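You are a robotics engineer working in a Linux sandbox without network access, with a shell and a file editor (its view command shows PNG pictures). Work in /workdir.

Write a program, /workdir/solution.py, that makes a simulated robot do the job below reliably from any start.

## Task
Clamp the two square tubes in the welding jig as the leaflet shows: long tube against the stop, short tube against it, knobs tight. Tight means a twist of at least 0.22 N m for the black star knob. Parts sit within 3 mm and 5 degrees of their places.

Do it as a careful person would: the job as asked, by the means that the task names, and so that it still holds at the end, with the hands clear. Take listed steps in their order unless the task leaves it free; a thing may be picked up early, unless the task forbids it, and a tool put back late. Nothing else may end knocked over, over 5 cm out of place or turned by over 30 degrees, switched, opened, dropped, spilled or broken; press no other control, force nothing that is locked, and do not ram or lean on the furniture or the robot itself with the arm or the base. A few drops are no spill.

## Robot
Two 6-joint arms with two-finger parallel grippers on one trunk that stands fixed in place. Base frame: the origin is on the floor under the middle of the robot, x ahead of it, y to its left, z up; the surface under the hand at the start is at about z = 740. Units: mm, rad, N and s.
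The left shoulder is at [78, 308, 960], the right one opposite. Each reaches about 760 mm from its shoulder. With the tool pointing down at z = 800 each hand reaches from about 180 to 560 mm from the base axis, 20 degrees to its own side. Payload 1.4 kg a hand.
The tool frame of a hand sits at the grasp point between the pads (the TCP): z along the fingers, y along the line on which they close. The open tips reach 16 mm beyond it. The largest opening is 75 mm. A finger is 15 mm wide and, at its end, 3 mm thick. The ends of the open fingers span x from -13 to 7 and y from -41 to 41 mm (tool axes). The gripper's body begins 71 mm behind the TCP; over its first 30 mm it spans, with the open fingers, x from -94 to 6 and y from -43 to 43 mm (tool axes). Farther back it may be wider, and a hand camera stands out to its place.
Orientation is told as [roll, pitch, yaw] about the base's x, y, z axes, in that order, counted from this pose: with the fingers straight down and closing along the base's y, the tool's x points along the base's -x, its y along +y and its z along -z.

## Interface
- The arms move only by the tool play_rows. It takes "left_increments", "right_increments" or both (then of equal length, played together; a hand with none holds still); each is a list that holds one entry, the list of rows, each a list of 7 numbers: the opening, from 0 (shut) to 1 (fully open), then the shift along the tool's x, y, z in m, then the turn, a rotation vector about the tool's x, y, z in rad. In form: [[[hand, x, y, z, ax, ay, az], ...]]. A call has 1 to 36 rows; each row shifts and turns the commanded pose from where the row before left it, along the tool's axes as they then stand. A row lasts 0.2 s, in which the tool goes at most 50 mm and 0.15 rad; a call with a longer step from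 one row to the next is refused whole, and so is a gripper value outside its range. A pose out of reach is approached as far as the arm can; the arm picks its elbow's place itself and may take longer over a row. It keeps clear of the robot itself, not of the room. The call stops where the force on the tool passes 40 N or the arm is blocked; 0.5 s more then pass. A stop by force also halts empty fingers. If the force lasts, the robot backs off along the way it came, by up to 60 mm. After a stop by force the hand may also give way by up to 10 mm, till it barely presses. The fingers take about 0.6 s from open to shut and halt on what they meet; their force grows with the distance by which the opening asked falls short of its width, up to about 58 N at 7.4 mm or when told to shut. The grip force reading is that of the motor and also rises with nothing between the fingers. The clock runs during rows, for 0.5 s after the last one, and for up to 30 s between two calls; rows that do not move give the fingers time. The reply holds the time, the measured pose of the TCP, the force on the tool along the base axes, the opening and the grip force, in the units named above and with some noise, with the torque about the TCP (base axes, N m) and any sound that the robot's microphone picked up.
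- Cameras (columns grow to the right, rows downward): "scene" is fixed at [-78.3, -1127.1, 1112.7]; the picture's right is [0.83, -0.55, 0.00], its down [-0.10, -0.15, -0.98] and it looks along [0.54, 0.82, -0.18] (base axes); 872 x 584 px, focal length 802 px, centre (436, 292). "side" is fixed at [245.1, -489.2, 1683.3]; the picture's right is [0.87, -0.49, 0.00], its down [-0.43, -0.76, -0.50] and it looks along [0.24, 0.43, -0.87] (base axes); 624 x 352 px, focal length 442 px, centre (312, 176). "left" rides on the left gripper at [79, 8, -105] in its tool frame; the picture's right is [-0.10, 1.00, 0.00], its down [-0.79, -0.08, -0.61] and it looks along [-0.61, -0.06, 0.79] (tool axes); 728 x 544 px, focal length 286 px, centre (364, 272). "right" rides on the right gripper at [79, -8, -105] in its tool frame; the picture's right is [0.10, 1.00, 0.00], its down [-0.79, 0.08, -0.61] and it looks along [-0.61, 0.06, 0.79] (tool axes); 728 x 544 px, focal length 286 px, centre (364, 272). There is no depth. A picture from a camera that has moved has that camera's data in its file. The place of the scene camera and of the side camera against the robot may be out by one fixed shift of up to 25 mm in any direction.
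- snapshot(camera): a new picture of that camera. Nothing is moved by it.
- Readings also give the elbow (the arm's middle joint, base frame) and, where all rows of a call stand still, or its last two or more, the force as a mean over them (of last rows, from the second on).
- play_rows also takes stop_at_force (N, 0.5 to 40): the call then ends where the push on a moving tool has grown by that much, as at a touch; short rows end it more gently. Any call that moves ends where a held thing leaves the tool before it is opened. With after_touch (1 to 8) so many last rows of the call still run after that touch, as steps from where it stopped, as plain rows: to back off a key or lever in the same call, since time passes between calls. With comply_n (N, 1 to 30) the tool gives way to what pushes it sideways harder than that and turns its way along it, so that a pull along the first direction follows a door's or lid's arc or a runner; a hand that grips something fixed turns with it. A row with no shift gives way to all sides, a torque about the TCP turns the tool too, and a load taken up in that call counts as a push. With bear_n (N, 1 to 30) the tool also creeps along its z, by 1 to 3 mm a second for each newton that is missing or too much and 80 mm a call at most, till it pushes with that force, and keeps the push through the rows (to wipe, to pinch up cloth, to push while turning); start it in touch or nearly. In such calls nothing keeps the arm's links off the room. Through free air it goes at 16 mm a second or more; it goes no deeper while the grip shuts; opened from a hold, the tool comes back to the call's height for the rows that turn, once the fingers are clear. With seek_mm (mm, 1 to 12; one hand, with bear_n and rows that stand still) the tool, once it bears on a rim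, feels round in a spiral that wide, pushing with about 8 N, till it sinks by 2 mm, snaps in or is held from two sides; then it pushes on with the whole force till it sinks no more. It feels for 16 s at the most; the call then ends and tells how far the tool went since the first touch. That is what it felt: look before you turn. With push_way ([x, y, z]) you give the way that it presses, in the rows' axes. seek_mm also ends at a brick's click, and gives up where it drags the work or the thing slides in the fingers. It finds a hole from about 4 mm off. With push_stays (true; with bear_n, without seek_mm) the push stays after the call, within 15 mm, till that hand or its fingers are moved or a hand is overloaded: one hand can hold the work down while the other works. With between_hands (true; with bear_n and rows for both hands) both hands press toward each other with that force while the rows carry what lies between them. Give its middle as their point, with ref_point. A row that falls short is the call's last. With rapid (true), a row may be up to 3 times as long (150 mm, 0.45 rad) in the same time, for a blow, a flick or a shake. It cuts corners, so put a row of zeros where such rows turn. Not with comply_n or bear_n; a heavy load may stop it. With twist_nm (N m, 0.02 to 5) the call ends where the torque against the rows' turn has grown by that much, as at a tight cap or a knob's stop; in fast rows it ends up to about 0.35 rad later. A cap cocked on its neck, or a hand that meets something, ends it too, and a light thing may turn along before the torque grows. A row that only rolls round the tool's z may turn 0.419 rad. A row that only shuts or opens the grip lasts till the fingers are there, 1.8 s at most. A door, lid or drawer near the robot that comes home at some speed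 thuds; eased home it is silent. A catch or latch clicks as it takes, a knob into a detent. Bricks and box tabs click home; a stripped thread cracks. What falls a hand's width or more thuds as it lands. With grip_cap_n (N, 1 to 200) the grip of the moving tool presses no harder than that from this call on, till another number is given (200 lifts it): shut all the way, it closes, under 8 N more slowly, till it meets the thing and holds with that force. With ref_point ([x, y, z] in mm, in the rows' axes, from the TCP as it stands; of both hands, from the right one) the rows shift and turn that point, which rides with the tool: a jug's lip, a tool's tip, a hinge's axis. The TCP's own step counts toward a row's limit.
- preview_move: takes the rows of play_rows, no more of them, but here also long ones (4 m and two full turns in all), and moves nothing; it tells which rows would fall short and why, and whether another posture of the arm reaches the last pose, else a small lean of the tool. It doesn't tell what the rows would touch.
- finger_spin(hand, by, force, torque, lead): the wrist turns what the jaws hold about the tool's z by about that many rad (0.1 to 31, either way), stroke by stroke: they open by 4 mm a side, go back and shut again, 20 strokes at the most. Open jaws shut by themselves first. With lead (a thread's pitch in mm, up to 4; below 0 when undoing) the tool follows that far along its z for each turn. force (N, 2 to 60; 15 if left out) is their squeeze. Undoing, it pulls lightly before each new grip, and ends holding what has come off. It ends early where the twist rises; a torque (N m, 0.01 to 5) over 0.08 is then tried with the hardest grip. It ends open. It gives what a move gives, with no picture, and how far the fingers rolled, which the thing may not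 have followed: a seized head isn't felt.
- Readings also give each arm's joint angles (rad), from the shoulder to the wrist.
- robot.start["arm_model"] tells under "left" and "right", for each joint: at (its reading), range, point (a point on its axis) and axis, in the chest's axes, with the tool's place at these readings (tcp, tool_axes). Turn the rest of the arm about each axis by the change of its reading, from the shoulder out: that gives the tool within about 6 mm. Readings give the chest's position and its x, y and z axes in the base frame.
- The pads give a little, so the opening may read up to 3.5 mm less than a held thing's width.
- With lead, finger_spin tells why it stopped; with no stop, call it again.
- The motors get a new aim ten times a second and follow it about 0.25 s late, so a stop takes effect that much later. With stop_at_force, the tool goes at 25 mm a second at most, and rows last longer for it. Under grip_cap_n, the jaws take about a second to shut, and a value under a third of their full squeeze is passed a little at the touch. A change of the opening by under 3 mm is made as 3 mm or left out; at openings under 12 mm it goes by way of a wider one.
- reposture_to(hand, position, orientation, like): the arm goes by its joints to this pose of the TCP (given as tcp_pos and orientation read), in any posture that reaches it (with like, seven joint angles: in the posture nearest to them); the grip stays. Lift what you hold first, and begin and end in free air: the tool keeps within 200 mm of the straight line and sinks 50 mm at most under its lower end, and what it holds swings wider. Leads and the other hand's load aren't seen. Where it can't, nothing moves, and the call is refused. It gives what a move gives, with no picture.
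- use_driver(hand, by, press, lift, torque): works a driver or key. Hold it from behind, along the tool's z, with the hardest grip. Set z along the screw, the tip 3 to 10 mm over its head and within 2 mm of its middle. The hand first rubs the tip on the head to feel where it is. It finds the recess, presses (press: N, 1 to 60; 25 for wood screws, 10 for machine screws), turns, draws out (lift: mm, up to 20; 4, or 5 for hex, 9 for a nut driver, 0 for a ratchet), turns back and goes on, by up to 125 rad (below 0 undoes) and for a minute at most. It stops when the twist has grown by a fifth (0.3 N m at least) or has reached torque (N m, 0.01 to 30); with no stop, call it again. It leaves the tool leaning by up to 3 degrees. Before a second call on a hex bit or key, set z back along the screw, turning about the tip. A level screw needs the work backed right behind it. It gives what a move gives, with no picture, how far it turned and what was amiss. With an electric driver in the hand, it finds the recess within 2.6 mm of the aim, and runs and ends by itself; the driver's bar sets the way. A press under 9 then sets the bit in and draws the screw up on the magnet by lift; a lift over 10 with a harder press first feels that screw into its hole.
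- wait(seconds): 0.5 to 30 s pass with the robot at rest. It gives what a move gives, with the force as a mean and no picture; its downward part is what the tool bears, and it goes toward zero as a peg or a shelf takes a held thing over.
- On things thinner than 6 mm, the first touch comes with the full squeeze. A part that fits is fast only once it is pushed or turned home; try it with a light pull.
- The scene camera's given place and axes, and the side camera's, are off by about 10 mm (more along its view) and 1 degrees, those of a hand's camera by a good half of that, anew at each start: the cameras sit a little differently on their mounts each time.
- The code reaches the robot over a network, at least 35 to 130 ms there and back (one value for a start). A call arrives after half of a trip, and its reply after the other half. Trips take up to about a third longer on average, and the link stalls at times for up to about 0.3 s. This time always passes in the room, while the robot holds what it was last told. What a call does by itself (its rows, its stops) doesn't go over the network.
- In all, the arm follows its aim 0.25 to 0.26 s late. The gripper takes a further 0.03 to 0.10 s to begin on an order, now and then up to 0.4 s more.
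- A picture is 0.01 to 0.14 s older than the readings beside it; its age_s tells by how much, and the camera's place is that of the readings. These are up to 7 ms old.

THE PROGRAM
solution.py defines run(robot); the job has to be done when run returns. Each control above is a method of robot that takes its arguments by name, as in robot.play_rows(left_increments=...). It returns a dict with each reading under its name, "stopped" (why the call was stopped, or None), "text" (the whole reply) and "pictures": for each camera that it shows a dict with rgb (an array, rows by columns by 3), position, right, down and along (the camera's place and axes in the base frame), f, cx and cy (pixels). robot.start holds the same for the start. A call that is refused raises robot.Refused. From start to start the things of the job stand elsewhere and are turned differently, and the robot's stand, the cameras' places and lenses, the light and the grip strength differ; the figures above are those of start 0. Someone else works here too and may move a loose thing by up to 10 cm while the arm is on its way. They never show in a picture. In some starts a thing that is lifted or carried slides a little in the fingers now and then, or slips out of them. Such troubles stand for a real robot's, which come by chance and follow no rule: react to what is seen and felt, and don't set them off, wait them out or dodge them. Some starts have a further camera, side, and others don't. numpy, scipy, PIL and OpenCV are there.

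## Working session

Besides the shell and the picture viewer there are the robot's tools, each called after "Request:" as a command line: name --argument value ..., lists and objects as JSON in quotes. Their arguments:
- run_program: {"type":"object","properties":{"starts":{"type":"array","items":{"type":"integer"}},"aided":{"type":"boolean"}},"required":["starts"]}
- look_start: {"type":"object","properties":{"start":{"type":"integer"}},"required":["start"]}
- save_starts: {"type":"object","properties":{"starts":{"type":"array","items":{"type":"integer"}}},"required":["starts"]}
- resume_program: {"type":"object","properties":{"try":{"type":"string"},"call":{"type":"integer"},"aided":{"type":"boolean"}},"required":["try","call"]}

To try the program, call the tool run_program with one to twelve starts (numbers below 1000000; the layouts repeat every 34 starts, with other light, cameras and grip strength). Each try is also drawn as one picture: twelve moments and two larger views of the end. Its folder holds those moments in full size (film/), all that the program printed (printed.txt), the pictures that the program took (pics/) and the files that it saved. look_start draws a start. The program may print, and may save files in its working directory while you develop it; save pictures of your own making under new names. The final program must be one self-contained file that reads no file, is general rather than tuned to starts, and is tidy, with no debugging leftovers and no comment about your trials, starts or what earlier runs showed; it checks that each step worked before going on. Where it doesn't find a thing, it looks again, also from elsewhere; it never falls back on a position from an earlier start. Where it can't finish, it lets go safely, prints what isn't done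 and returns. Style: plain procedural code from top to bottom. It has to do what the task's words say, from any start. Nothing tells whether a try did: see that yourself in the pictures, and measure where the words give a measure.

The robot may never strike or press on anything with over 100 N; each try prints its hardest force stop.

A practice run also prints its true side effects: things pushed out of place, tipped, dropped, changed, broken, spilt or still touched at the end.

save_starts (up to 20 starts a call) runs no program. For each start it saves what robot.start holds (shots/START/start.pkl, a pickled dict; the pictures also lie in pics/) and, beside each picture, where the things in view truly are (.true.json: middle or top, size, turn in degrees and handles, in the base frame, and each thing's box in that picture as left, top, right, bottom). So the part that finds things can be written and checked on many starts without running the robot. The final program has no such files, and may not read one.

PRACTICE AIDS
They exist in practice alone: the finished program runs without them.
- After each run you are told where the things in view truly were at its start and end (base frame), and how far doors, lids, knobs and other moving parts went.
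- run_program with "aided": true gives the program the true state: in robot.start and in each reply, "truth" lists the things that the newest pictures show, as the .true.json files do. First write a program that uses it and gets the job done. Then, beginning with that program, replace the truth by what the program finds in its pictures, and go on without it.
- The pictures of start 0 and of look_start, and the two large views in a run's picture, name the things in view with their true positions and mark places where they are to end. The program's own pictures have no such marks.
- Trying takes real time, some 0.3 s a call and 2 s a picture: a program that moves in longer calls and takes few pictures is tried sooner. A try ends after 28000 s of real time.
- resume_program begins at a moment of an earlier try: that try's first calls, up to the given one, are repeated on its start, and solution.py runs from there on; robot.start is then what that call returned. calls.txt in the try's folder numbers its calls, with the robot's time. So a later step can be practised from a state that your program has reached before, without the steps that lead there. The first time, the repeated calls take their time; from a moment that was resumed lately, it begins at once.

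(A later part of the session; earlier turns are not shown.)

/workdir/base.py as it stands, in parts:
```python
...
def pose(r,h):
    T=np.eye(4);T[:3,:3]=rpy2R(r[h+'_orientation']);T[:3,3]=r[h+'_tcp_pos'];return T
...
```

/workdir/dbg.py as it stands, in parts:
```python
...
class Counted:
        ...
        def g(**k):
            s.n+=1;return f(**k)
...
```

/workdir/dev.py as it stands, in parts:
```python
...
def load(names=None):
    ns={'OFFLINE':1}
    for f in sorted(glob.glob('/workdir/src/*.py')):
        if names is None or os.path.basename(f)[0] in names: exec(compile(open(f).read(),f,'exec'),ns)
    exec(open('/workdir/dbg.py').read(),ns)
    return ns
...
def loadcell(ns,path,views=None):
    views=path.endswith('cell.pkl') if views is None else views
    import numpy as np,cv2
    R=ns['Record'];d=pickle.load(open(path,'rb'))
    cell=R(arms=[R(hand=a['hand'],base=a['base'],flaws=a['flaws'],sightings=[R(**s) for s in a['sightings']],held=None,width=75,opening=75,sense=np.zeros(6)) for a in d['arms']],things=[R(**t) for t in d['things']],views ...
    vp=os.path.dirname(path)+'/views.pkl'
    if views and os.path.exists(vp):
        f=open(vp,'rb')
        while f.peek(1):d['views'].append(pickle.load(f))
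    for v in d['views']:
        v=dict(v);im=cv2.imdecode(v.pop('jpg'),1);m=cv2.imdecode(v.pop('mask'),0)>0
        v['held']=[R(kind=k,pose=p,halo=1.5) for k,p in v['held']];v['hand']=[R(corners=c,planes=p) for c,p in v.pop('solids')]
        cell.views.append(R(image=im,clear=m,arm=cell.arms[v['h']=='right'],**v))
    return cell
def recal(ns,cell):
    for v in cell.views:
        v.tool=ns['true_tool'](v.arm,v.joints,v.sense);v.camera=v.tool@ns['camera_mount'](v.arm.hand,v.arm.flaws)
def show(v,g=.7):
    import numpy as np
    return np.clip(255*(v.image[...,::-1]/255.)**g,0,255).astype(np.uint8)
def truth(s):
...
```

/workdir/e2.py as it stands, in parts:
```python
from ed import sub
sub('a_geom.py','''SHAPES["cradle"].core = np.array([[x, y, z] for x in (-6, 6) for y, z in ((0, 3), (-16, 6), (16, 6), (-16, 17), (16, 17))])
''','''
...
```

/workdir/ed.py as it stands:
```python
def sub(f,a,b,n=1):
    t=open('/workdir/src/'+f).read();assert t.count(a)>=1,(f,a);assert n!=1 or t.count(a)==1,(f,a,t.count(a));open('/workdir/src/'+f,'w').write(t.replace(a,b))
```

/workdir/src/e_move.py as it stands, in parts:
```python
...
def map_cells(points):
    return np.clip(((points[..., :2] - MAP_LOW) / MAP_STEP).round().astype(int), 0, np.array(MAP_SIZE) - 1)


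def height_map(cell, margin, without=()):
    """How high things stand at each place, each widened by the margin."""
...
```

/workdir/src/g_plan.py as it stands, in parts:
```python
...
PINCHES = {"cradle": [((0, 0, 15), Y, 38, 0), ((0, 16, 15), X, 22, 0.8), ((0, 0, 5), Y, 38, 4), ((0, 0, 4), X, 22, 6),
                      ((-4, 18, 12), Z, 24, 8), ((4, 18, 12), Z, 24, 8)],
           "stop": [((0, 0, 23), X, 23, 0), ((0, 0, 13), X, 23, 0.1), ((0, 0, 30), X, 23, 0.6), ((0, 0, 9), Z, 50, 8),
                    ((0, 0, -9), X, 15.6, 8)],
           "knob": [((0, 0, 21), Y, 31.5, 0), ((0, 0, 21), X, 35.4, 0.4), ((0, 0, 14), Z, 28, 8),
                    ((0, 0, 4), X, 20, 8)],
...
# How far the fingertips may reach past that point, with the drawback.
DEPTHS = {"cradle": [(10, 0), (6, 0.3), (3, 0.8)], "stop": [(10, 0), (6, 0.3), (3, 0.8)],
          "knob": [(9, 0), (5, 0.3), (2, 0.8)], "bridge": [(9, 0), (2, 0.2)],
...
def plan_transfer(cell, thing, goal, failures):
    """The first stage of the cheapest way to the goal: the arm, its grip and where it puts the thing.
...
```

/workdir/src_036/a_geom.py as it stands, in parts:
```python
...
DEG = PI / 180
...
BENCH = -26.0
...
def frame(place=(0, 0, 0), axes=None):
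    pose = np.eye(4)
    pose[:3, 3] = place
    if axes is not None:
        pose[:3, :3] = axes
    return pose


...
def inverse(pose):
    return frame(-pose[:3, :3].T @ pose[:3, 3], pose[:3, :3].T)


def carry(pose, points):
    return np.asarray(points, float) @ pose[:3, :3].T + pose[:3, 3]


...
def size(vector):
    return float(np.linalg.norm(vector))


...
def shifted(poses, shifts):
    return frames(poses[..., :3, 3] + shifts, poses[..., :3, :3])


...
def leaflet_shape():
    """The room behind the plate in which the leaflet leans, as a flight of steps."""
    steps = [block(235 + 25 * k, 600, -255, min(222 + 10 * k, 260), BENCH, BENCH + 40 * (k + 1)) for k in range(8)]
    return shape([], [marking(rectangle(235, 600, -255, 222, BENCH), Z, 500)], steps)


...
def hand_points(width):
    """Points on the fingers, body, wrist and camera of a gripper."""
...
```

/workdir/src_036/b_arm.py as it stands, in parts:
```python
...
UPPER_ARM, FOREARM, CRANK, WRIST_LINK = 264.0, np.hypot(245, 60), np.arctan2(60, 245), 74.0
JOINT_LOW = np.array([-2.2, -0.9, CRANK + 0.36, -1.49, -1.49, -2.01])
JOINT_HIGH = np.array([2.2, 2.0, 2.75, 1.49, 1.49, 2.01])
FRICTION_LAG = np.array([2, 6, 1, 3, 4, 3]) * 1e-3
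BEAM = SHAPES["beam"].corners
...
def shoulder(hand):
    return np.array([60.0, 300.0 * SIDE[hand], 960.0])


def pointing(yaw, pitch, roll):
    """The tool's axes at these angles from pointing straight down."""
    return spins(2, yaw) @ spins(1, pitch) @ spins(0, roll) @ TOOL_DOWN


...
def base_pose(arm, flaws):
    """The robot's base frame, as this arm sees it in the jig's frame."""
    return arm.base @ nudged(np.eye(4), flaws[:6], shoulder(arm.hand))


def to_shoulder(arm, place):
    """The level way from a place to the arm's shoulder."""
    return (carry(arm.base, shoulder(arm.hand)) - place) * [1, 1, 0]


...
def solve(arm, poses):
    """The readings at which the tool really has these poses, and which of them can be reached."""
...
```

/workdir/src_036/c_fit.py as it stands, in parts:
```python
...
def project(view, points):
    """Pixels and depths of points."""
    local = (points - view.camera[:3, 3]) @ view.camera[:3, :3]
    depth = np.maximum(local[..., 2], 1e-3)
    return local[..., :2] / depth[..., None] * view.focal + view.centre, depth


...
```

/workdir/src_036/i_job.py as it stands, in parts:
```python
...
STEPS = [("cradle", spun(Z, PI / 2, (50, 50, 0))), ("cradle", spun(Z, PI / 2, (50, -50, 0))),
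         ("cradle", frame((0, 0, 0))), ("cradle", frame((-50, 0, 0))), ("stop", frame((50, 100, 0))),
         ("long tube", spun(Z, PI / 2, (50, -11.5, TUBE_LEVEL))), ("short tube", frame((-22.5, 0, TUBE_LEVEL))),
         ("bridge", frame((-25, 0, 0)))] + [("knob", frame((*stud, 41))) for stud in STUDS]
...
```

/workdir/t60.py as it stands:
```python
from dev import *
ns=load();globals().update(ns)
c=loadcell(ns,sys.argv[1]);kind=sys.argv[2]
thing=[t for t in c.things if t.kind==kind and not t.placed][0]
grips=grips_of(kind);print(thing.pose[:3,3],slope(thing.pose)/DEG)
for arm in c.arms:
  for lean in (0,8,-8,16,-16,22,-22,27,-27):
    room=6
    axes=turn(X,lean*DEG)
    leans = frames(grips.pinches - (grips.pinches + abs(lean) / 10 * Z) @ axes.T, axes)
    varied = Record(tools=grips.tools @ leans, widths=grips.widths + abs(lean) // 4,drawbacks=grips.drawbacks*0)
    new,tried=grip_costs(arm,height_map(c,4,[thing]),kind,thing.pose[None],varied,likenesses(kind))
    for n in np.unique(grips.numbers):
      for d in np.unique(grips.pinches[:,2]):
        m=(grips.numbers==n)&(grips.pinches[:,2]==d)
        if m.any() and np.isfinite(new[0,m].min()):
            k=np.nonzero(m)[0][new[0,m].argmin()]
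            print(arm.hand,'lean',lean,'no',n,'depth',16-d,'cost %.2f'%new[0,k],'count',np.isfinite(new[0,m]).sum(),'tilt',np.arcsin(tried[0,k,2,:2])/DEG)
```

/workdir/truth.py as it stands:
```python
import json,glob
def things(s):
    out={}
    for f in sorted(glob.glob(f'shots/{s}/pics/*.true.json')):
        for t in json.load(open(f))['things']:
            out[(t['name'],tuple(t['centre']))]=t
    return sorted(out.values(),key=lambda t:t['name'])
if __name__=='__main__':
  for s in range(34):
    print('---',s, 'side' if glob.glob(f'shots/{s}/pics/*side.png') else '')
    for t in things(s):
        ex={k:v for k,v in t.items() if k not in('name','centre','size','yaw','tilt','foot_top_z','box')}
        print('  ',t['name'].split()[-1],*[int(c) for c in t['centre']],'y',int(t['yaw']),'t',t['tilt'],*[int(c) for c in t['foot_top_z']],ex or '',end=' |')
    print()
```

```bash
cd /workdir && cat runs/041_start130/log.txt | cut -c1-230
```

```text
start [ 0.08  0.87  1.31 -0.24  0.06  0.04] 1.07
0 cmd bend 1.03 bend 1.03 [727.6, 363.1, 911.1] [726.18 363.17 904.51] None []
1 cmd bend 0.98 bend 0.99 [733.1, 364.0, 910.4] [732.11 364.07 904.51] None []
2 cmd bend 0.93 bend 0.95 [737.9, 364.5, 911.7] [738.04 364.97 904.51] None []
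3 cmd bend 0.88 bend 0.9 [743.9, 364.9, 910.7] [743.97 365.86 904.51] None []
4 cmd bend 0.83 bend 0.84 [750.3, 365.8, 911.6] [749.91 366.76 904.51] None []
5 cmd bend 0.77 bend 0.79 [755.5, 366.4, 911.4] [755.84 367.66 904.51] None []
6 cmd bend 0.7 bend 0.72 [762.1, 367.4, 911.4] [761.77 368.55 904.51] None []
7 cmd bend 0.63 bend 0.65 [768.6, 367.9, 911.0] [767.7  369.45 904.51] None []
8 cmd bend 0.55 bend 0.56 [775.1, 368.4, 910.5] [773.64 370.35 904.51] None []
9 cmd bend 0.46 bend 0.48 [780.4, 369.6, 911.6] [779.57 371.24 904.51] None []
10 cmd bend 0.35 bend 0.36 [787.0, 370.1, 911.3] [785.5  372.14 904.51] None []
11 cmd bend 0.17 bend 0.2 [792.0, 370.3, 908.0] [791.44 373.04 904.51] None []
12 cmd bend 0.0 bend 0.06 [795.5, 371.1, 911.0] [797.37 373.93 904.51] None ['left hand out of reach, approached as far as the arm can: row 1 (row 1: the arm is stretched; short by 4.0 mm and 0.0 rad)']
13 cmd bend 0.0 bend 0.06 [795.5, 371.1, 911.2] [803.3  374.83 904.51] None ['left hand out of reach, approached as far as the arm can: row 1 (row 1: the arm is stretched; short by 6.0 mm and 0.0 rad)']
14 cmd bend 0.0 bend 0.08 [794.9, 371.3, 908.8] [809.23 375.73 904.51] None ['left hand out of reach, approached as far as the arm can: row 1 (row 1: the arm is stretched; short by 6.0 mm and 0.0 rad)']
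15 cmd bend 0.0 bend 0.08 [794.9, 371.3, 908.6] [815.17 376.62 904.51] None ['left hand out of reach, approached as far as the arm can: row 1 (row 1: the arm is stretched; short by 6.0 mm and 0.0 rad)']
75 80.0 [-2.55  0.6  -5.54  0.05  0.76 -0.13] [ 0.5  0.2 -0.1] model gap 34.39
75 77.0 [-3.05  0.25 -4.96  0.05  0.78 -0.13] [-1.3 -0.5  0.5] model gap 32.02
75 74.0 [-2.61  0.26 -2.28  0.11  0.51 -0.12] [-0.5 -0.3  0.4] model gap 31.09
75 71.0 [-3.21 -0.66 -5.06  0.06  0.79 -0.19] [-0.7  0.8  0.1] model gap 25.93
75 68.0 [-3.61 -0.96 -7.04  0.07  1.09  0.11] [-0.5  0.9  0.2] model gap 21.53
75 65.0 [-3.04 -2.29 -5.94 -0.02  1.18 -0.41] [-0.8 -0.7  0.4] model gap 19.89
75 62.0 [-3.1  -1.29 -5.15  0.02  1.13 -0.11] [-0.6  0.1  1. ] model gap 17.56
75 59.0 [-2.6  -2.11 -6.17 -0.1   0.97 -0.34] [-1.5  0.  -0.1] model gap 13.33
75 56.0 [-3.09 -1.92 -6.95 -0.06  1.17 -0.1 ] [-0.9 -0.6  0.7] model gap 9.89
75 53.0 [-2.82 -1.95 -6.36 -0.12  1.26 -0.41] [-1.1  0.  -0.3] model gap 7.73
75 50.0 [-3.51 -1.75 -6.94 -0.12  1.45 -0.05] [-1.   0.6  1.3] model gap 4.52
75 47.0 [-3.2  -1.97 -7.36 -0.13  1.26 -0.12] [-0.2 -0.3  0.4] model gap 0.75
75 44.0 [-3.16 -1.77 -5.47 -0.09  1.04 -0.06] [-0.7  0.7 -0.6] model gap -0.86
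75 41.0 [-3.17 -2.18 -5.08 -0.12  1.09 -0.28] [-1.4  0.   0.2] model gap -3.34
75 38.0 [-2.39 -1.37 -1.41 -0.03  0.71 -0.2 ] [-0.9  0.1  0.6] model gap -3.52
75 35.0 [-1.59 -1.07  1.66  0.01  0.6  -0.09] [-2.3 -0.3  1.3] model gap -3.71
75 32.0 [-0.12 -0.36  5.21  0.08  0.27 -0.14] [-2.6 -1.   3.8] model gap -3.88
75 29.0 [ 0.87 -0.06  8.87  0.15 -0.07 -0.05] [-2.8 -1.1  5.4] model gap -3.95
85 80.0 [-1.08 -0.14 -1.96 -0.16  0.37  0.01] [-0.6  0.6  1.1] model gap 16.96
85 77.0 [-1.89  0.04 -4.86  0.01  0.51  0.15] [-0.7  0.3  0.3] model gap 11.21
85 74.0 [-2.2  -1.19 -5.65 -0.27  0.69 -0.35] [-3.7 -0.7  1.4] model gap 7.91
85 71.0 [-1.99 -0.3  -4.56 -0.11  0.64 -0.19] [-1.4 -0.7  0.4] model gap 5.85
85 68.0 [-1.87 -0.6  -3.76  0.02  0.57 -0.09] [-0.1  0.2  0.5] model gap 3.39
85 65.0 [-2.15 -0.9  -3.96  0.02  0.68 -0.  ] [-0.9 -0.2  0.9] model gap 0.41
85 62.0 [-0.84 -1.41 -0.38  0.05  0.39 -0.36] [-1.1  0.8  0.8] model gap 0.45
85 59.0 [-0.35  0.48  2.88  0.07  0.21 -0.19] [-1.4 -0.1  1.3] model gap 0.38
85 56.0 [-0.08  0.4   6.47  0.06 -0.16  0.1 ] [-1.2 -0.5  2.1] model gap 0.31
85 53.0 [ 1.65 -0.56 10.84  0.21 -0.95 -0.23] [-1.7 -0.4  2.7] model gap 0.14
```

```bash
cd /workdir && rm -rf src_039 && cp -r src src_039 && grep -n "JOINT_LOW\|spare_travel" src/*.py && sed -i 's/CRANK + 0.36, -1.49/CRANK + 0.22, -1.49/' src/b_arm.py && python3 t60.py runs/039_start130/state219.pkl stop
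```

```text
src/b_arm.py:8:JOINT_LOW = np.array([-2.2, -0.9, CRANK + 0.36, -1.49, -1.49, -2.01])
src/b_arm.py:102:    joints, near = bent.copy(), (spare_travel(bent).min(-1) > -0.2) & (bent[..., 2] > CRANK + 0.1)
src/b_arm.py:105:    return joints, near & (spare_travel(joints).min(-1) > 0)
src/b_arm.py:108:def spare_travel(joints):
src/b_arm.py:109:    return np.minimum(joints - JOINT_LOW, JOINT_HIGH - joints)
src/e_move.py:228:    good &= (directions[:, 2] > steep) & (joints[:, 2] > JOINT_LOW[2] + 0.08) & (body_gap(arm.hand, joints) > 20)
src/g_plan.py:73:                   + 2 * np.exp(-spare_travel(joints).min(0) / 0.15).sum(1)
[251.22 258.23 -10.45] 0.6542789322951074
left lean -22 no 2 depth 3.0 cost 6.05 count 1 tilt [-56.21  12.61]
left lean -27 no 2 depth 6.0 cost 2.80 count 1 tilt [-56.04  15.29]
left lean -27 no 2 depth 3.0 cost 2.21 count 1 tilt [-56.04  15.29]
```

```bash
cd /workdir && cat > t61.py <<'EOF'
from dev import *
ns=load();globals().update(ns)
c=loadcell(ns,'runs/039_start130/state219.pkl')
thing=[t for t in c.things if t.kind=='stop'][0];arm=c.arms[0]
H=height_map(c,4,[thing]);print(to_shoulder(arm,thing.pose[:3,3]),arm.flaws[:3],arm.flaws[3:11]/DEG,base_pose(arm,arm.flaws)@np.r_[shoulder('left'),1])
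for t in c.things:print(t.kind,t.pose[:3,3])
w=-to_shoulder(arm,thing.pose[:3,3]);yaw=np.arctan2(w[1],w[0])
for zz in (23,30):
 for tilt in range(52,76,4):
  for dy in (0,):
    ax=pointing(yaw+dy*DEG,-tilt*DEG,0);tool=frame(carry(thing.pose,zz*Z)+ax@[1,0,6-16],ax)
    j,r=solve(arm,tool[None]);p=carry(tool,hand_points(35));g=p[:,2]-H[tuple(map_cells(p).T)]
    print(zz,tilt,dy,j[0],j[0,2]-CRANK,r,g.min(),p[g.argmin()])
EOF
python3 t61.py
```

```text
[-722.63   22.4     0.  ] [ -3.7  -11.35  -5.  ] [-0.07 -0.93  0.42  0.27 -0.66  1.61  0.4  -0.56] [-475.22  269.31  189.      1.  ]
plate [0. 0. 0.]
leaflet [0. 0. 0.]
board [ -38.69 -290.22  -26.36]
rack [-20.16 259.6  -25.97]
bridge [ -59.04 -290.4    -8.23]
cradle [ 50. -50.   0.]
cradle [-50.   0.   0.]
cradle [0. 0. 0.]
cradle [50. 50.  0.]
stop [251.22 258.23 -10.45]
long tube [ 134.74 -287.5    -1.  ]
short tube [   6.06 -290.6     4.41]
knob [-161.55 -208.64   -8.26]
knob [-150.13 -385.85   -8.22]
23 52 0 [-0.01  1.57  0.24  0.44 -0.01 -0.01] 0.0 [False] -34.06586648219507 [258.28 236.52  19.93]
23 56 0 [-0.01  1.59  0.24  0.35 -0.01 -0.01] 0.0 [False] -33.5308829472947 [257.75 236.54  20.47]
23 60 0 [-0.01  1.46  0.52  0.07 -0.02 -0.  ] 0.2833179360341094 [ True] -33.03448521723989 [257.18 236.55  20.97]
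23 64 0 [-0.01  1.39  0.73 -0.13 -0.02  0.  ] 0.4927735021241594 [ True] -13.976038989569194 [ 96.96 242.82 -21.61]
23 68 0 [-0.01  1.36  0.86 -0.3  -0.02  0.  ] 0.6180905263945021 [ True] -24.601280264695347 [ 99.72 242.74 -32.24]
23 72 0 [-0.01  1.35  0.94 -0.44 -0.03  0.  ] 0.7043159097828741 [ True] -35.008321796113854 [103.21 242.63 -42.65]
30 52 0 [-0.01  1.55  0.24  0.46 -0.01 -0.01] 0.0 [False] -27.066322880405394 [258.22 236.47  26.93]
30 56 0 [-0.01  1.58  0.24  0.36 -0.01 -0.01] 0.0 [False] -26.531339345505025 [257.69 236.49  27.47]
30 60 0 [-0.01  1.45  0.53  0.08 -0.02 -0.  ] 0.2891239495617691 [ True] -26.034941615450208 [257.12 236.5   27.97]
30 64 0 [-0.01  1.37  0.74 -0.12 -0.02  0.  ] 0.49928703337631886 [ True] -6.976495387779519 [ 96.9  242.77 -14.61]
30 68 0 [-0.01  1.34  0.87 -0.29 -0.02  0.  ] 0.6260574349065919 [ True] -17.601736662905676 [ 99.66 242.69 -25.24]
30 72 0 [-0.01  1.33  0.95 -0.44 -0.03  0.  ] 0.7139233515549492 [ True] -28.00877819432418 [103.15 242.58 -35.65]
```

```bash
cd /workdir && python3 - <<'EOF'
from truth import things
import numpy as np
np.set_printoptions(suppress=True,precision=0)
for s in range(34):
    T=things(s);pl=np.array([t for t in T if 'plate' in t['name']][0]['centre'])
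    L=[t for t in T if 'leaflet' in t['name']]
    if not L:print(s,None);continue
    l=L[0]
    if s==0:print(l)
    st=[t for t in T if 'stop' in t['name']][0]
    print(s,pl,np.array(l['centre'])-pl,l['yaw'],l.get('size'),np.array(st['centre'])-pl)
EOF
```

```text
0 None
1 None
2 None
3 None
4 None
5 None
6 None
7 None
8 None
9 None
10 None
11 None
12 None
13 None
14 None
15 None
16 None
17 None
18 None
19 None
20 None
21 None
22 None
23 None
24 None
25 None
26 None
27 None
28 None
29 None
30 None
31 None
32 None
33 None
```

```bash
cd /workdir && cat truth.py; grep -l leaflet shots/*/pics/*.true.json shots/*/*.true.json runs/*/pics/*.true.json 2>/dev/null | head; grep -il "leaflet" t*.py
```

```text
import json,glob
def things(s):
    out={}
    for f in sorted(glob.glob(f'shots/{s}/pics/*.true.json')):
        for t in json.load(open(f))['things']:
            out[(t['name'],tuple(t['centre']))]=t
    return sorted(out.values(),key=lambda t:t['name'])
if __name__=='__main__':
  for s in range(34):
    print('---',s, 'side' if glob.glob(f'shots/{s}/pics/*side.png') else '')
    for t in things(s):
        ex={k:v for k,v in t.items() if k not in('name','centre','size','yaw','tilt','foot_top_z','box')}
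        print('  ',t['name'].split()[-1],*[int(c) for c in t['centre']],'y',int(t['yaw']),'t',t['tilt'],*[int(c) for c in t['foot_top_z']],ex or '',end=' |')
    print()
t11.py
t22.py
t53.py
```

```bash
cd /workdir && cat t11.py | head -40; echo ------; cat t22.py | head -40; grep -h -o "leaflet middle[^;]*" -r runs/*/*.txt 2>/dev/null | sort | uniq | head
```

```text
from dev import *
ns=load();globals().update(ns)
verbose='-v' in sys.argv
if not verbose:ns['log']=lambda *a:None
for path in [a for a in sys.argv[1:] if a!='-v']:
    s=int(path.split('start')[1].strip('/'))
    c=loadcell(ns,f'{path}/cell.pkl');recal(ns,c);vs=c.views[:51];del c.views
    c.things=[Record(kind="plate",pose=np.eye(4),halo=0.),Record(kind='leaflet',pose=np.eye(4),halo=-60.)];t=time.time()
    detect(c,vs);out=[]
    for slab in [t for t in c.things if t.kind in SLABS]:refit(c,slab,best_views(vs,middle_of(slab),[],8),rest_leeway(slab.kind))
    for k,p,yaw,tilt in truth(s):
        m=[t for t in c.things if t.kind==k]
        if not m:out.append(k+' MISSING');continue
        b=min(m,key=lambda t:size(carry(t.pose,SHAPES[k].middle)-p));d=size(carry(b.pose,SHAPES[k].middle)-p);e=slope(b.pose)/DEG-tilt
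        if k in TUBES:e=(e+45)%90-45
        if d>5 or abs(e)>5:out.append('%s %.1f/%.0f'%(k,d,e))
    print(s,'%.0fs'%(time.time()-t),' | '.join(out),flush=True)
------
from truth import things
import numpy as np
rows=[]
for s in range(34):
    T=things(s);pl=np.array([t for t in T if 'plate' in t['name']][0]['centre'])
    for t in T:
        if any(k in t['name'] for k in('leaflet','plate','board','rack')):continue
        c=np.array(t['centre']);d=min(np.hypot(c[0]-60,c[1]-y) for y in(300,-300))
        y=300*np.sign(c[1]);b=np.degrees(np.arctan2(c[1]-y,c[0]-60))
        rows.append((round(d),s,t['name'],c.tolist(),'yaw-bearing %.0f'%((t['yaw']-b+90)%180-90),t['tilt']))
rows=sorted(set((r[0],r[1],r[2],tuple(r[3]),r[4],r[5]) for r in rows),reverse=True)
for r in rows[:26]:print(r)
print();
for r in rows[-6:]:print(r)
print([tuple(int(x) for x in [t for t in things(s) if 'plate' in t['name']][0]['centre'][:2]) for s in range(34)])
```

```bash
cd /workdir && cat > t62.py <<'EOF'
from dev import *
import re
ns=load();globals().update(ns)
def one(p):
    d=pickle.load(open(p+'/cell.pkl','rb'))
    c=loadcell(ns,p+'/cell.pkl');vs=c.views[:50];c.views=vs;recal(ns,c)
    xs,ys=np.meshgrid(np.arange(360,200,-1.),np.arange(300,140,-1.),indexing='ij')
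    P=np.stack([xs,ys,np.full(xs.shape,BENCH)],-1).reshape(-1,3)
    best=None
    for v in vs:
        uv,z=project(v,P)[:2]
        ok=(uv[:,0]>0)&(uv[:,0]<727)&(uv[:,1]>0)&(uv[:,1]<543)
        ok[ok]=v.clear[uv[ok,1].astype(int),uv[ok,0].astype(int)]
        sc=ok.mean()-size(v.camera[:3,3]-[260,220,BENCH])/2000
        if best is None or sc>best[0]:best=sc,v,uv
    _,v,uv=best;uv=uv.reshape(160,160,2).astype(np.float32)
    im=cv2.remap(show(v),uv[...,0],uv[...,1],cv2.INTER_LINEAR);im=cv2.resize(im,None,fx=1.5,fy=1.5)
    pts=[]
    for k in range(5):pts+=[(235+25*k,222+10*(k-1) if k else 140),(235+25*k,min(222+10*k,260))]
    cv2.polylines(im,[np.array([((300-y)*1.5,(360-x)*1.5) for x,y in pts],np.int32)],False,(0,0,255),1)
    cv2.putText(im,str(int(p.split('start')[1])%34),(3,15),0,.5,(0,255,0),1)
    return im
seen={}
for p in sorted(glob.glob('runs/03[1689]_start*')):
    if os.path.exists(p+'/views.pkl'):seen[int(p.split('start')[1])%34]=p
from multiprocessing import Pool
with Pool(4) as pool:ims=pool.map(one,[seen[k] for k in sorted(seen)],1)
while len(ims)%7:ims.append(0*ims[0])
cv2.imwrite('o.png',np.vstack([np.hstack(ims[i:i+7]) for i in range(0,len(ims),7)]))
EOF
time python3 t62.py
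```

```text
real	0m17.243s
user	0m31.642s
sys	0m1.780s
```

View /workdir/o.png

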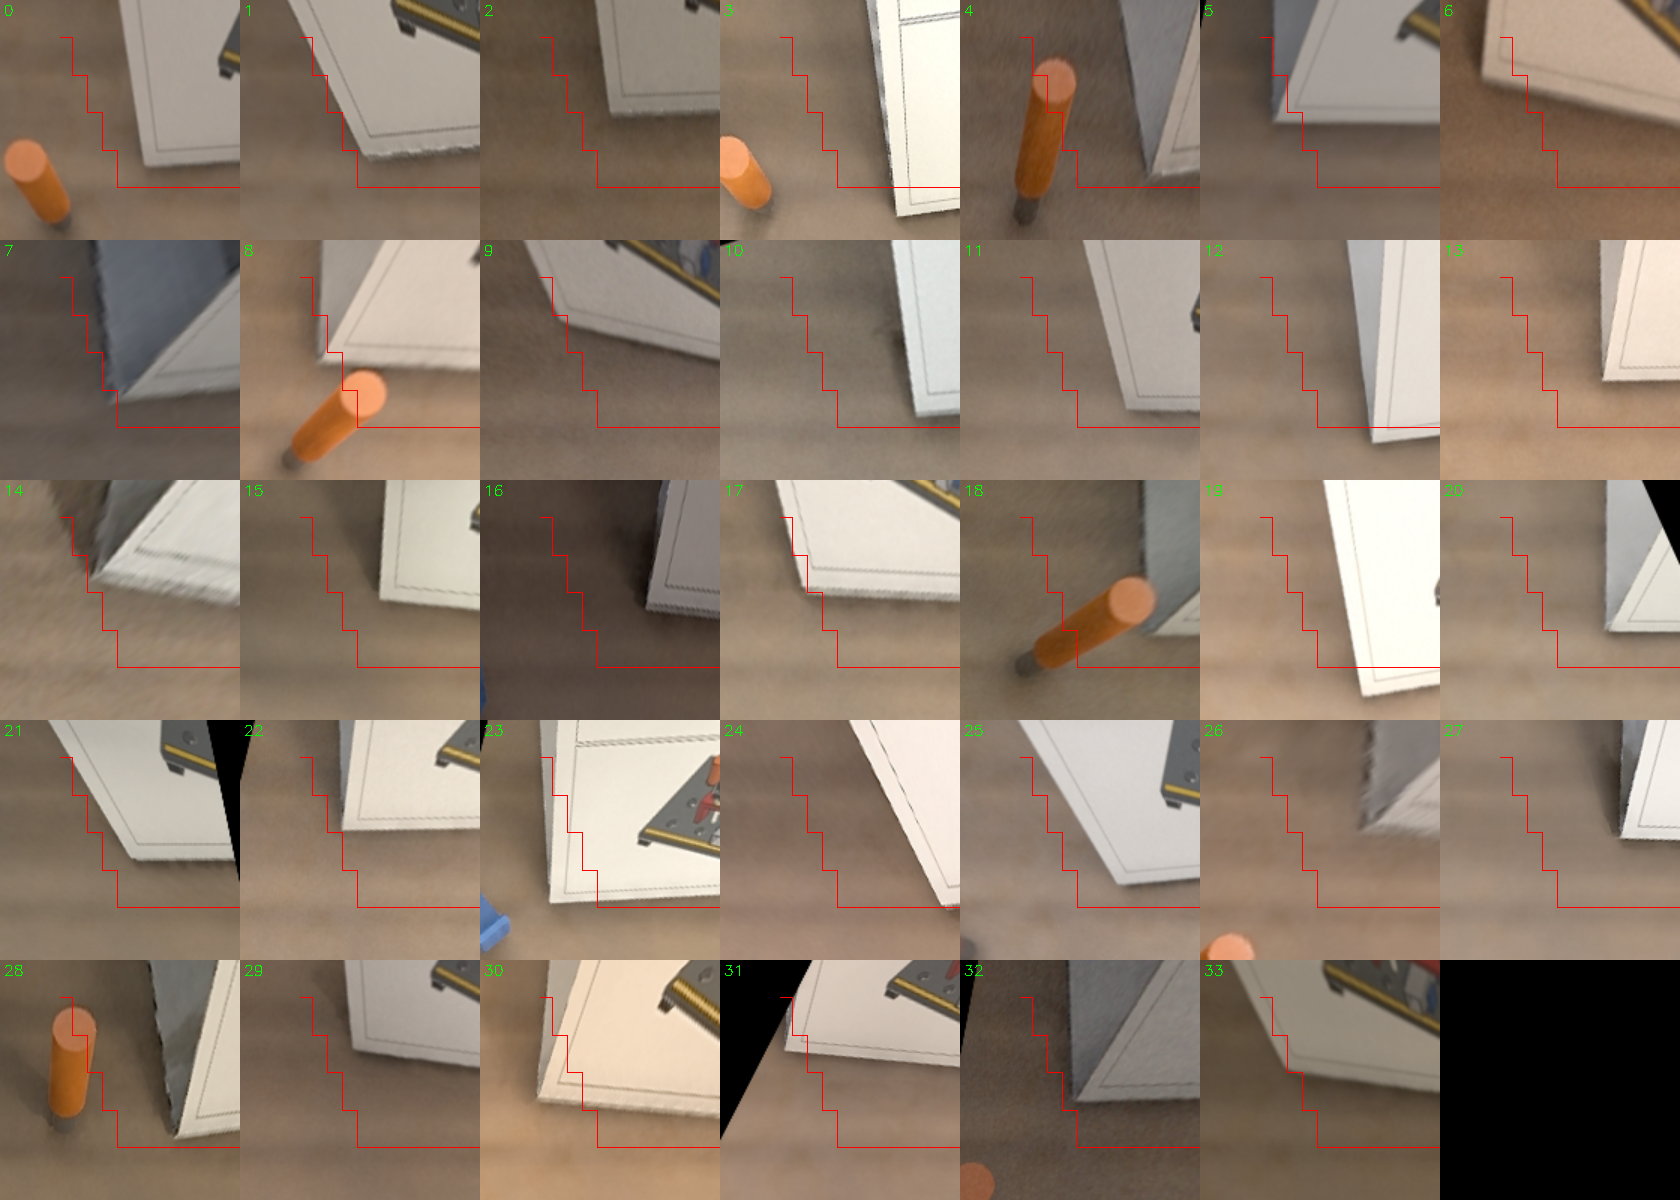

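```bash
cd /workdir && python3 - <<'EOF'
from ed import sub
sub('a_geom.py','min(222 + 10 * k, 260)','min(205 + 14 * k, 260)')
sub('e_move.py','JOINT_LOW[2] + 0.08','JOINT_LOW[2] + 0.22')
sub('b_arm.py','FRICTION_LAG =','JOINT_MARGINS = np.array([0.15, 0.15, 0.2, 0.15, 0.15, 0.15])\nFRICTION_LAG =')
sub('g_plan.py','.min(0) / 0.15).sum(1)','.min(0) / JOINT_MARGINS).sum(1)')
sub('g_plan.py','"stop": [(10, 0), (6, 0.3), (3, 0.8)]','"stop": [(10, 0), (6, 0.3), (3, 4)]')
EOF
python3 t60.py runs/039_start130/state219.pkl stop
cat > t63.py <<'EOF'
from dev import *
ns=load();globals().update(ns)
def one(p):
    c=loadcell(ns,'runs/039_start130/state219.pkl');o=loadcell(ns,min(glob.glob(f'{p}/state*.pkl'),key=lambda f:int(f.split('state')[-1][:-4])))
    for a,b in zip(c.arms,o.arms):
        keepbase=base_pose(a,a.flaws);a.flaws=np.r_[a.flaws[:6],b.flaws[6:]]
    t=[t for t in c.things if t.kind=='stop'][0];t.pose=shifted(t.pose,np.r_[np.random.default_rng(hash(p)%1000).normal(0,1.5,2),0])
    q=plan_transfer(c,t,STEPS[4][1],[]);g=inverse(q.grip)
    pt=PINCHES['stop'][q.number][0];depth=16-carry(q.grip,np.array(pt,float))[2]
    return '%s cost %.1f no %d depth %.0f room %.0f tilt %s bend %.2f'%(p,q.cost,q.number,depth,q.room,np.arcsin(q.tool[2,:2])/DEG,solve(q.arm,q.tool[None])[0][0,2]-CRANK)
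from multiprocessing import Pool
with Pool(4) as pool:print(*pool.map(one,sorted(glob.glob('runs/03[89]_start*')),1),sep='\n')
EOF
time python3 t63.py
```

```text
[251.22 258.23 -10.45] 0.6542789322951074
left lean 0 no 2 depth 6.0 cost 3.09 count 1 tilt [-60.49   0.43]
left lean -22 no 2 depth 3.0 cost 6.25 count 1 tilt [-56.21  12.61]
left lean 27 no 2 depth 6.0 cost 3.49 count 1 tilt [-56.65 -14.5 ]
left lean 27 no 2 depth 3.0 cost 2.55 count 1 tilt [-56.65 -14.5 ]
left lean -27 no 2 depth 6.0 cost 3.01 count 1 tilt [-56.04  15.29]
left lean -27 no 2 depth 3.0 cost 2.42 count 1 tilt [-56.04  15.29]
runs/038_start120 cost 6.0 no 2 depth 6 room 6 tilt [-60.49   0.43] bend 0.24
runs/038_start121 cost 11.1 no 2 depth 10 room 6 tilt [-56.21  12.61] bend 0.25
runs/038_start122 cost 5.9 no 2 depth 6 room 6 tilt [-60.49   0.43] bend 0.25
runs/038_start123 cost 5.7 no 2 depth 6 room 6 tilt [-60.49   0.43] bend 0.29
runs/038_start124 cost 5.8 no 2 depth 6 room 6 tilt [-60.49   0.43] bend 0.28
runs/038_start125 cost 5.6 no 2 depth 6 room 6 tilt [-60.49   0.43] bend 0.30
runs/038_start126 cost 5.7 no 2 depth 6 room 6 tilt [-60.49   0.43] bend 0.28
runs/038_start127 cost 11.3 no 2 depth 10 room 6 tilt [-56.21  12.61] bend 0.23
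runs/038_start150 cost 5.7 no 2 depth 6 room 6 tilt [-60.49   0.43] bend 0.29
runs/038_start151 cost 5.6 no 2 depth 6 room 6 tilt [-60.49   0.43] bend 0.30
runs/039_start128 cost 5.7 no 2 depth 6 room 6 tilt [-60.49   0.43] bend 0.29
runs/039_start129 cost 12.2 no 2 depth 6 room 6 tilt [-56.04  15.29] bend 0.41
runs/039_start130 cost 5.5 no 2 depth 6 room 6 tilt [-60.49   0.43] bend 0.32
runs/039_start131 cost 6.1 no 2 depth 6 room 6 tilt [-60.49   0.43] bend 0.23
runs/039_start132 cost 5.6 no 2 depth 6 room 6 tilt [-60.49   0.43] bend 0.29
runs/039_start133 cost 5.3 no 2 depth 6 room 6 tilt [-60.49   0.43] bend 0.34
runs/039_start134 cost 5.7 no 2 depth 6 room 6 tilt [-60.49   0.43] bend 0.28
runs/039_start135 cost 11.2 no 2 depth 10 room 6 tilt [-56.21  12.61] bend 0.23
runs/039_start136 cost 5.5 no 2 depth 6 room 6 tilt [-60.49   0.43] bend 0.31
runs/039_start137 cost 5.7 no 2 depth 6 room 6 tilt [-60.49   0.43] bend 0.29
real	0m14.371s
user	0m27.354s
sys	0m0.537s
```

```bash
cd /workdir && grep -n -v "^   cand\|^  refit\|^gauge\|    stage\|    twist" runs/039_start132/log.txt | sed -n '/checkpoint 398/,$p' | head -60 | cut -c1-260; grep -n "knob" runs/039_start132/log.txt | head -12 | cut -c1-200; python3 -c "
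from dev import *
print([t for t in truth(132) if t[0]=='knob'])"
```

```text
229:== checkpoint 398 step t 826.7 536.8 views 82 MB 406 cpu 70.47
230:knob right 11.19 VIA 35.4 no 1 tilt [37.12  0.1 ] [-149.5  -476.72    2.71] 177.12
231:  stopped: stopped in row 26 (right hand): the arm was blocked (arm near the robot's body); the commanded pose is now the measured one []
232:  stopped: None ["right hand out of reach, approached as far as the arm can: row 11 (row 11: the arm would meet the robot's body; short by 15.0 mm and 0.0 rad)"]
233:  stopped: None ["right hand out of reach, approached as far as the arm can: row 13 (row 13: the arm would meet the robot's body; short by 19.0 mm and 0.0 rad)"]
234:SETBACK the right arm is held up
235:== checkpoint 402 stage t 833.5 845.6 views 82 MB 406 cpu 74.54
236:knob right 12.38 VIA 35.4 no 1 tilt [37.12  0.1 ] [-149.5  -476.72    2.71] 177.12
237:  stopped: None ["right hand out of reach, approached as far as the arm can: row 11 (row 11: the arm would meet the robot's body; short by 17.0 mm and 0.0 rad)"]
238:  stopped: None ["right hand out of reach, approached as far as the arm can: row 13 (row 13: the arm would meet the robot's body; short by 18.0 mm and 0.0 rad)"]
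239:  stopped: None ["right hand out of reach, approached as far as the arm can: row 11 (row 11: the arm would meet the robot's body; short by 19.0 mm and 0.0 rad)"]
240:SETBACK the right arm is held up
241:== checkpoint 405 stage t 833.5 857.9 views 82 MB 406 cpu 78.5
242:knob right 13.27 VIA 35.4 no 1 tilt [37.12  0.1 ] [-149.5  -476.72    2.71] 177.12
243:  stopped: None ["right hand out of reach, approached as far as the arm can: row 11 (row 11: the arm would meet the robot's body; short by 16.0 mm and 0.0 rad)"]
244:  stopped: None ["right hand out of reach, approached as far as the arm can: row 13 (row 13: the arm would meet the robot's body; short by 15.0 mm and 0.0 rad)"]
245:  stopped: None ["right hand out of reach, approached as far as the arm can: row 13 (row 13: the arm would meet the robot's body; short by 18.0 mm and 0.0 rad)"]
246:SETBACK the right arm is held up
247:== checkpoint 408 stage t 833.5 870.4 views 82 MB 406 cpu 82.22
248:knob right 14.55 VIA 35.4 no 1 tilt [37.12  0.1 ] [-149.5  -476.72    2.71] 177.12
249:  stopped: None ["right hand out of reach, approached as far as the arm can: row 11 (row 11: the arm would meet the robot's body; short by 16.0 mm and 0.0 rad)"]
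250:  stopped: None ["right hand out of reach, approached as far as the arm can: row 11 (row 11: the arm would meet the robot's body; short by 17.0 mm and 0.0 rad)"]
251:  stopped: None ["right hand out of reach, approached as far as the arm can: row 13 (row 13: the arm would meet the robot's body; short by 16.0 mm and 0.0 rad)"]
252:SETBACK the right arm is held up
253:== checkpoint 411 stage t 833.5 882.5 views 82 MB 406 cpu 85.94
254:knob right 15.42 VIA 35.4 no 1 tilt [37.12  0.1 ] [-149.5  -476.72    2.71] 177.12
255:  stopped: None ["right hand out of reach, approached as far as the arm can: row 13 (row 13: the arm would meet the robot's body; short by 18.0 mm and 0.0 rad)"]
256:  stopped: None ["right hand out of reach, approached as far as the arm can: row 11 (row 11: the arm would meet the robot's body; short by 19.0 mm and 0.0 rad)"]
257:  stopped: None ["right hand out of reach, approached as far as the arm can: row 11 (row 11: the arm would meet the robot's body; short by 18.0 mm and 0.0 rad)"]
258:SETBACK the right arm is held up
259:== checkpoint 414 stage t 833.5 894.8 views 82 MB 406 cpu 89.81
260:knob right 16.37 VIA 35.4 no 1 tilt [-37.12  -0.1 ] [-149.5  -476.72    2.71] 177.12
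262:  at grip [-0.66  0.12 -0.65  0.09  0.19 -0.02] [0.  0.7 1.1] slant 0.0
263:  closed [-0.9  -0.16 -0.83  0.05  0.11  0.02] 34.0 [-0.9  0.5  1.2] 59.5
264:  in hand None 0.5 78 [ 0.62 -0.    0.81 -0.12  6.53  0.17] width 34.0
268:== checkpoint 428 stage t 833.5 930.2 views 84 MB 406 cpu 94.47
269:knob left 5.43 direct 35.4 no 1 tilt [-50.   0.] [ -99.17 -391.56    9.11] 90.0
271:  at grip [-1.    0.98 -0.25  0.28  0.06  0.16] [-0.4 -0.2  0.4] slant 0.0
272:  closed [-0.99  0.44 -0.06 -0.04 -0.1  -0.3 ] 33.3 [-0.7 -0.7  1.3] 59.4
273:  in hand None 0.58 79 [-0.76 -0.16 -0.26 -0.13 -0.87 -0.13] width 33.3
274:  plate 0.95 196 [-0.26  0.68 -0.33  0.02  0.03  0.1 ]
275:  seen at inf [-1.09 -0.36 26.39 -1.21  0.7   0.23]
276:    over [0. 0. 0.] [ 0.07 -0.9  18.88 -0.37 -0.24 -0.13]
278:  in hand None 0.62 78 [-0.15 -0.18  0.01 -0.14 -1.29 -0.04] width 33.3
279:  plate 0.95 183 [-0.29 -0.16 -0.99 -0.07  0.01  0.06]
280:  seen at 15.89 [ 2.08  2.04 16.79 -0.84 -0.03 -0.08]
281:  in hand 53.57 0.58 79 [-1.51 -0.15  2.71 -0.06  1.5   0.15] width 33.3
282:  touch off [ 2.85  3.03 13.69  0.27 -1.05 -0.23]
283:    over [-1.14 -1.21  0.  ] [ 0.78  0.89 19.69  0.3   0.08  0.17]
287:  seated after 2 6.08
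288:strokes left 0.89 310.0 490.0 tilt [-12.   0.] [-2.43  0.   27.64]
289:  plate 0.95 200 [ 0.97 -0.13 -0.43 -0.04 -0.02  0.01]
290:  stroke 5.16 33.2 [ 1.49  0.06 -1.95 -0.11  0.02  0.15] [-2.3  1.3  0.6] [-0.12, -0.39, -0.06]
291:  stroke 4.54 33.2 [ 1.19  0.04 -0.82 -0.22 -0.02  0.28] [ 0.1 -0.5 -0.3] [-0.07, -0.09, 0.02]
292:  stroke 3.91 33.2 [ 0.91  0.17 -1.69 -0.17 -0.05  0.17] [-0.2  0.1 -0.2] [-0.03, -0.04, 0.03]
293:  stroke 3.29 33.2 [ 0.7  -0.61 -0.2  -0.06 -0.01  0.26] [-0.1  1.1 -0.8] [0.0, 0.01, 0.05]
294:  stroke 2.66 33.0 [ 1.13  0.08 -0.75  0.07 -0.11  0.08] [-1.3  1.3  1.3] [-0.33, -0.43, -0.04]
295:  stroke 2.04 33.0 [ 0.89  0.02 -0.33 -0.26 -0.34  0.5 ] [ 3.1 -0.7  0.2] [0.32, 0.42, 0.05]
296:  stroke 1.41 33.0 [ 1.1   0.13 -1.09 -0.31 -0.22  0.49] [ 1.5 -1.  -0.7] [0.33, 0.39, 0.03]
297:  stroke 0.79 33.0 [ 0.92  0.15 -1.46 -0.17 -0.06  0.39] [ 0.8 -0.2  0. ] [0.14, 0.13, 0.07]
40:   cand knob False [-147.5 -472.5] score 0.56 618 tint 0.6 [-150.01 -477.21  -14.07] 177.12
41:   cand knob False [-145. -230.] score 0.7 649 tint 1.34 [-148.33 -232.32    6.26] 0.78
195:knob left 0.77 direct 31.5 no 0 tilt [-16.44   0.64] [-148.17 -232.42   -8.36] 0.78
196:  refit knob 0.8 142 [ 2.81 -0.12  0.21 -0.03  0.82 -0.42]
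230:knob right 11.19 VIA 35.4 no 1 tilt [37.12  0.1 ] [-149.5  -476.72    2.71] 177.12
236:knob right 12.38 VIA 35.4 no 1 tilt [37.12  0.1 ] [-149.5  -476.72    2.71] 177.12
242:knob right 13.27 VIA 35.4 no 1 tilt [37.12  0.1 ] [-149.5  -476.72    2.71] 177.12
248:knob right 14.55 VIA 35.4 no 1 tilt [37.12  0.1 ] [-149.5  -476.72    2.71] 177.12
254:knob right 15.42 VIA 35.4 no 1 tilt [37.12  0.1 ] [-149.5  -476.72    2.71] 177.12
260:knob right 16.37 VIA 35.4 no 1 tilt [-37.12  -0.1 ] [-149.5  -476.72    2.71] 177.12
261:  refit knob 0.57 132 [-1.29 -1.64 -0.68  1.23 -1.16 -2.49]
269:knob left 5.43 direct 35.4 no 1 tilt [-50.   0.] [ -99.17 -391.56    9.11] 90.0
[('knob', array([-147., -232.,    6.]), -89.0, 0), ('knob', array([-147., -476.,  -12.]), 10.0, 180)]
```

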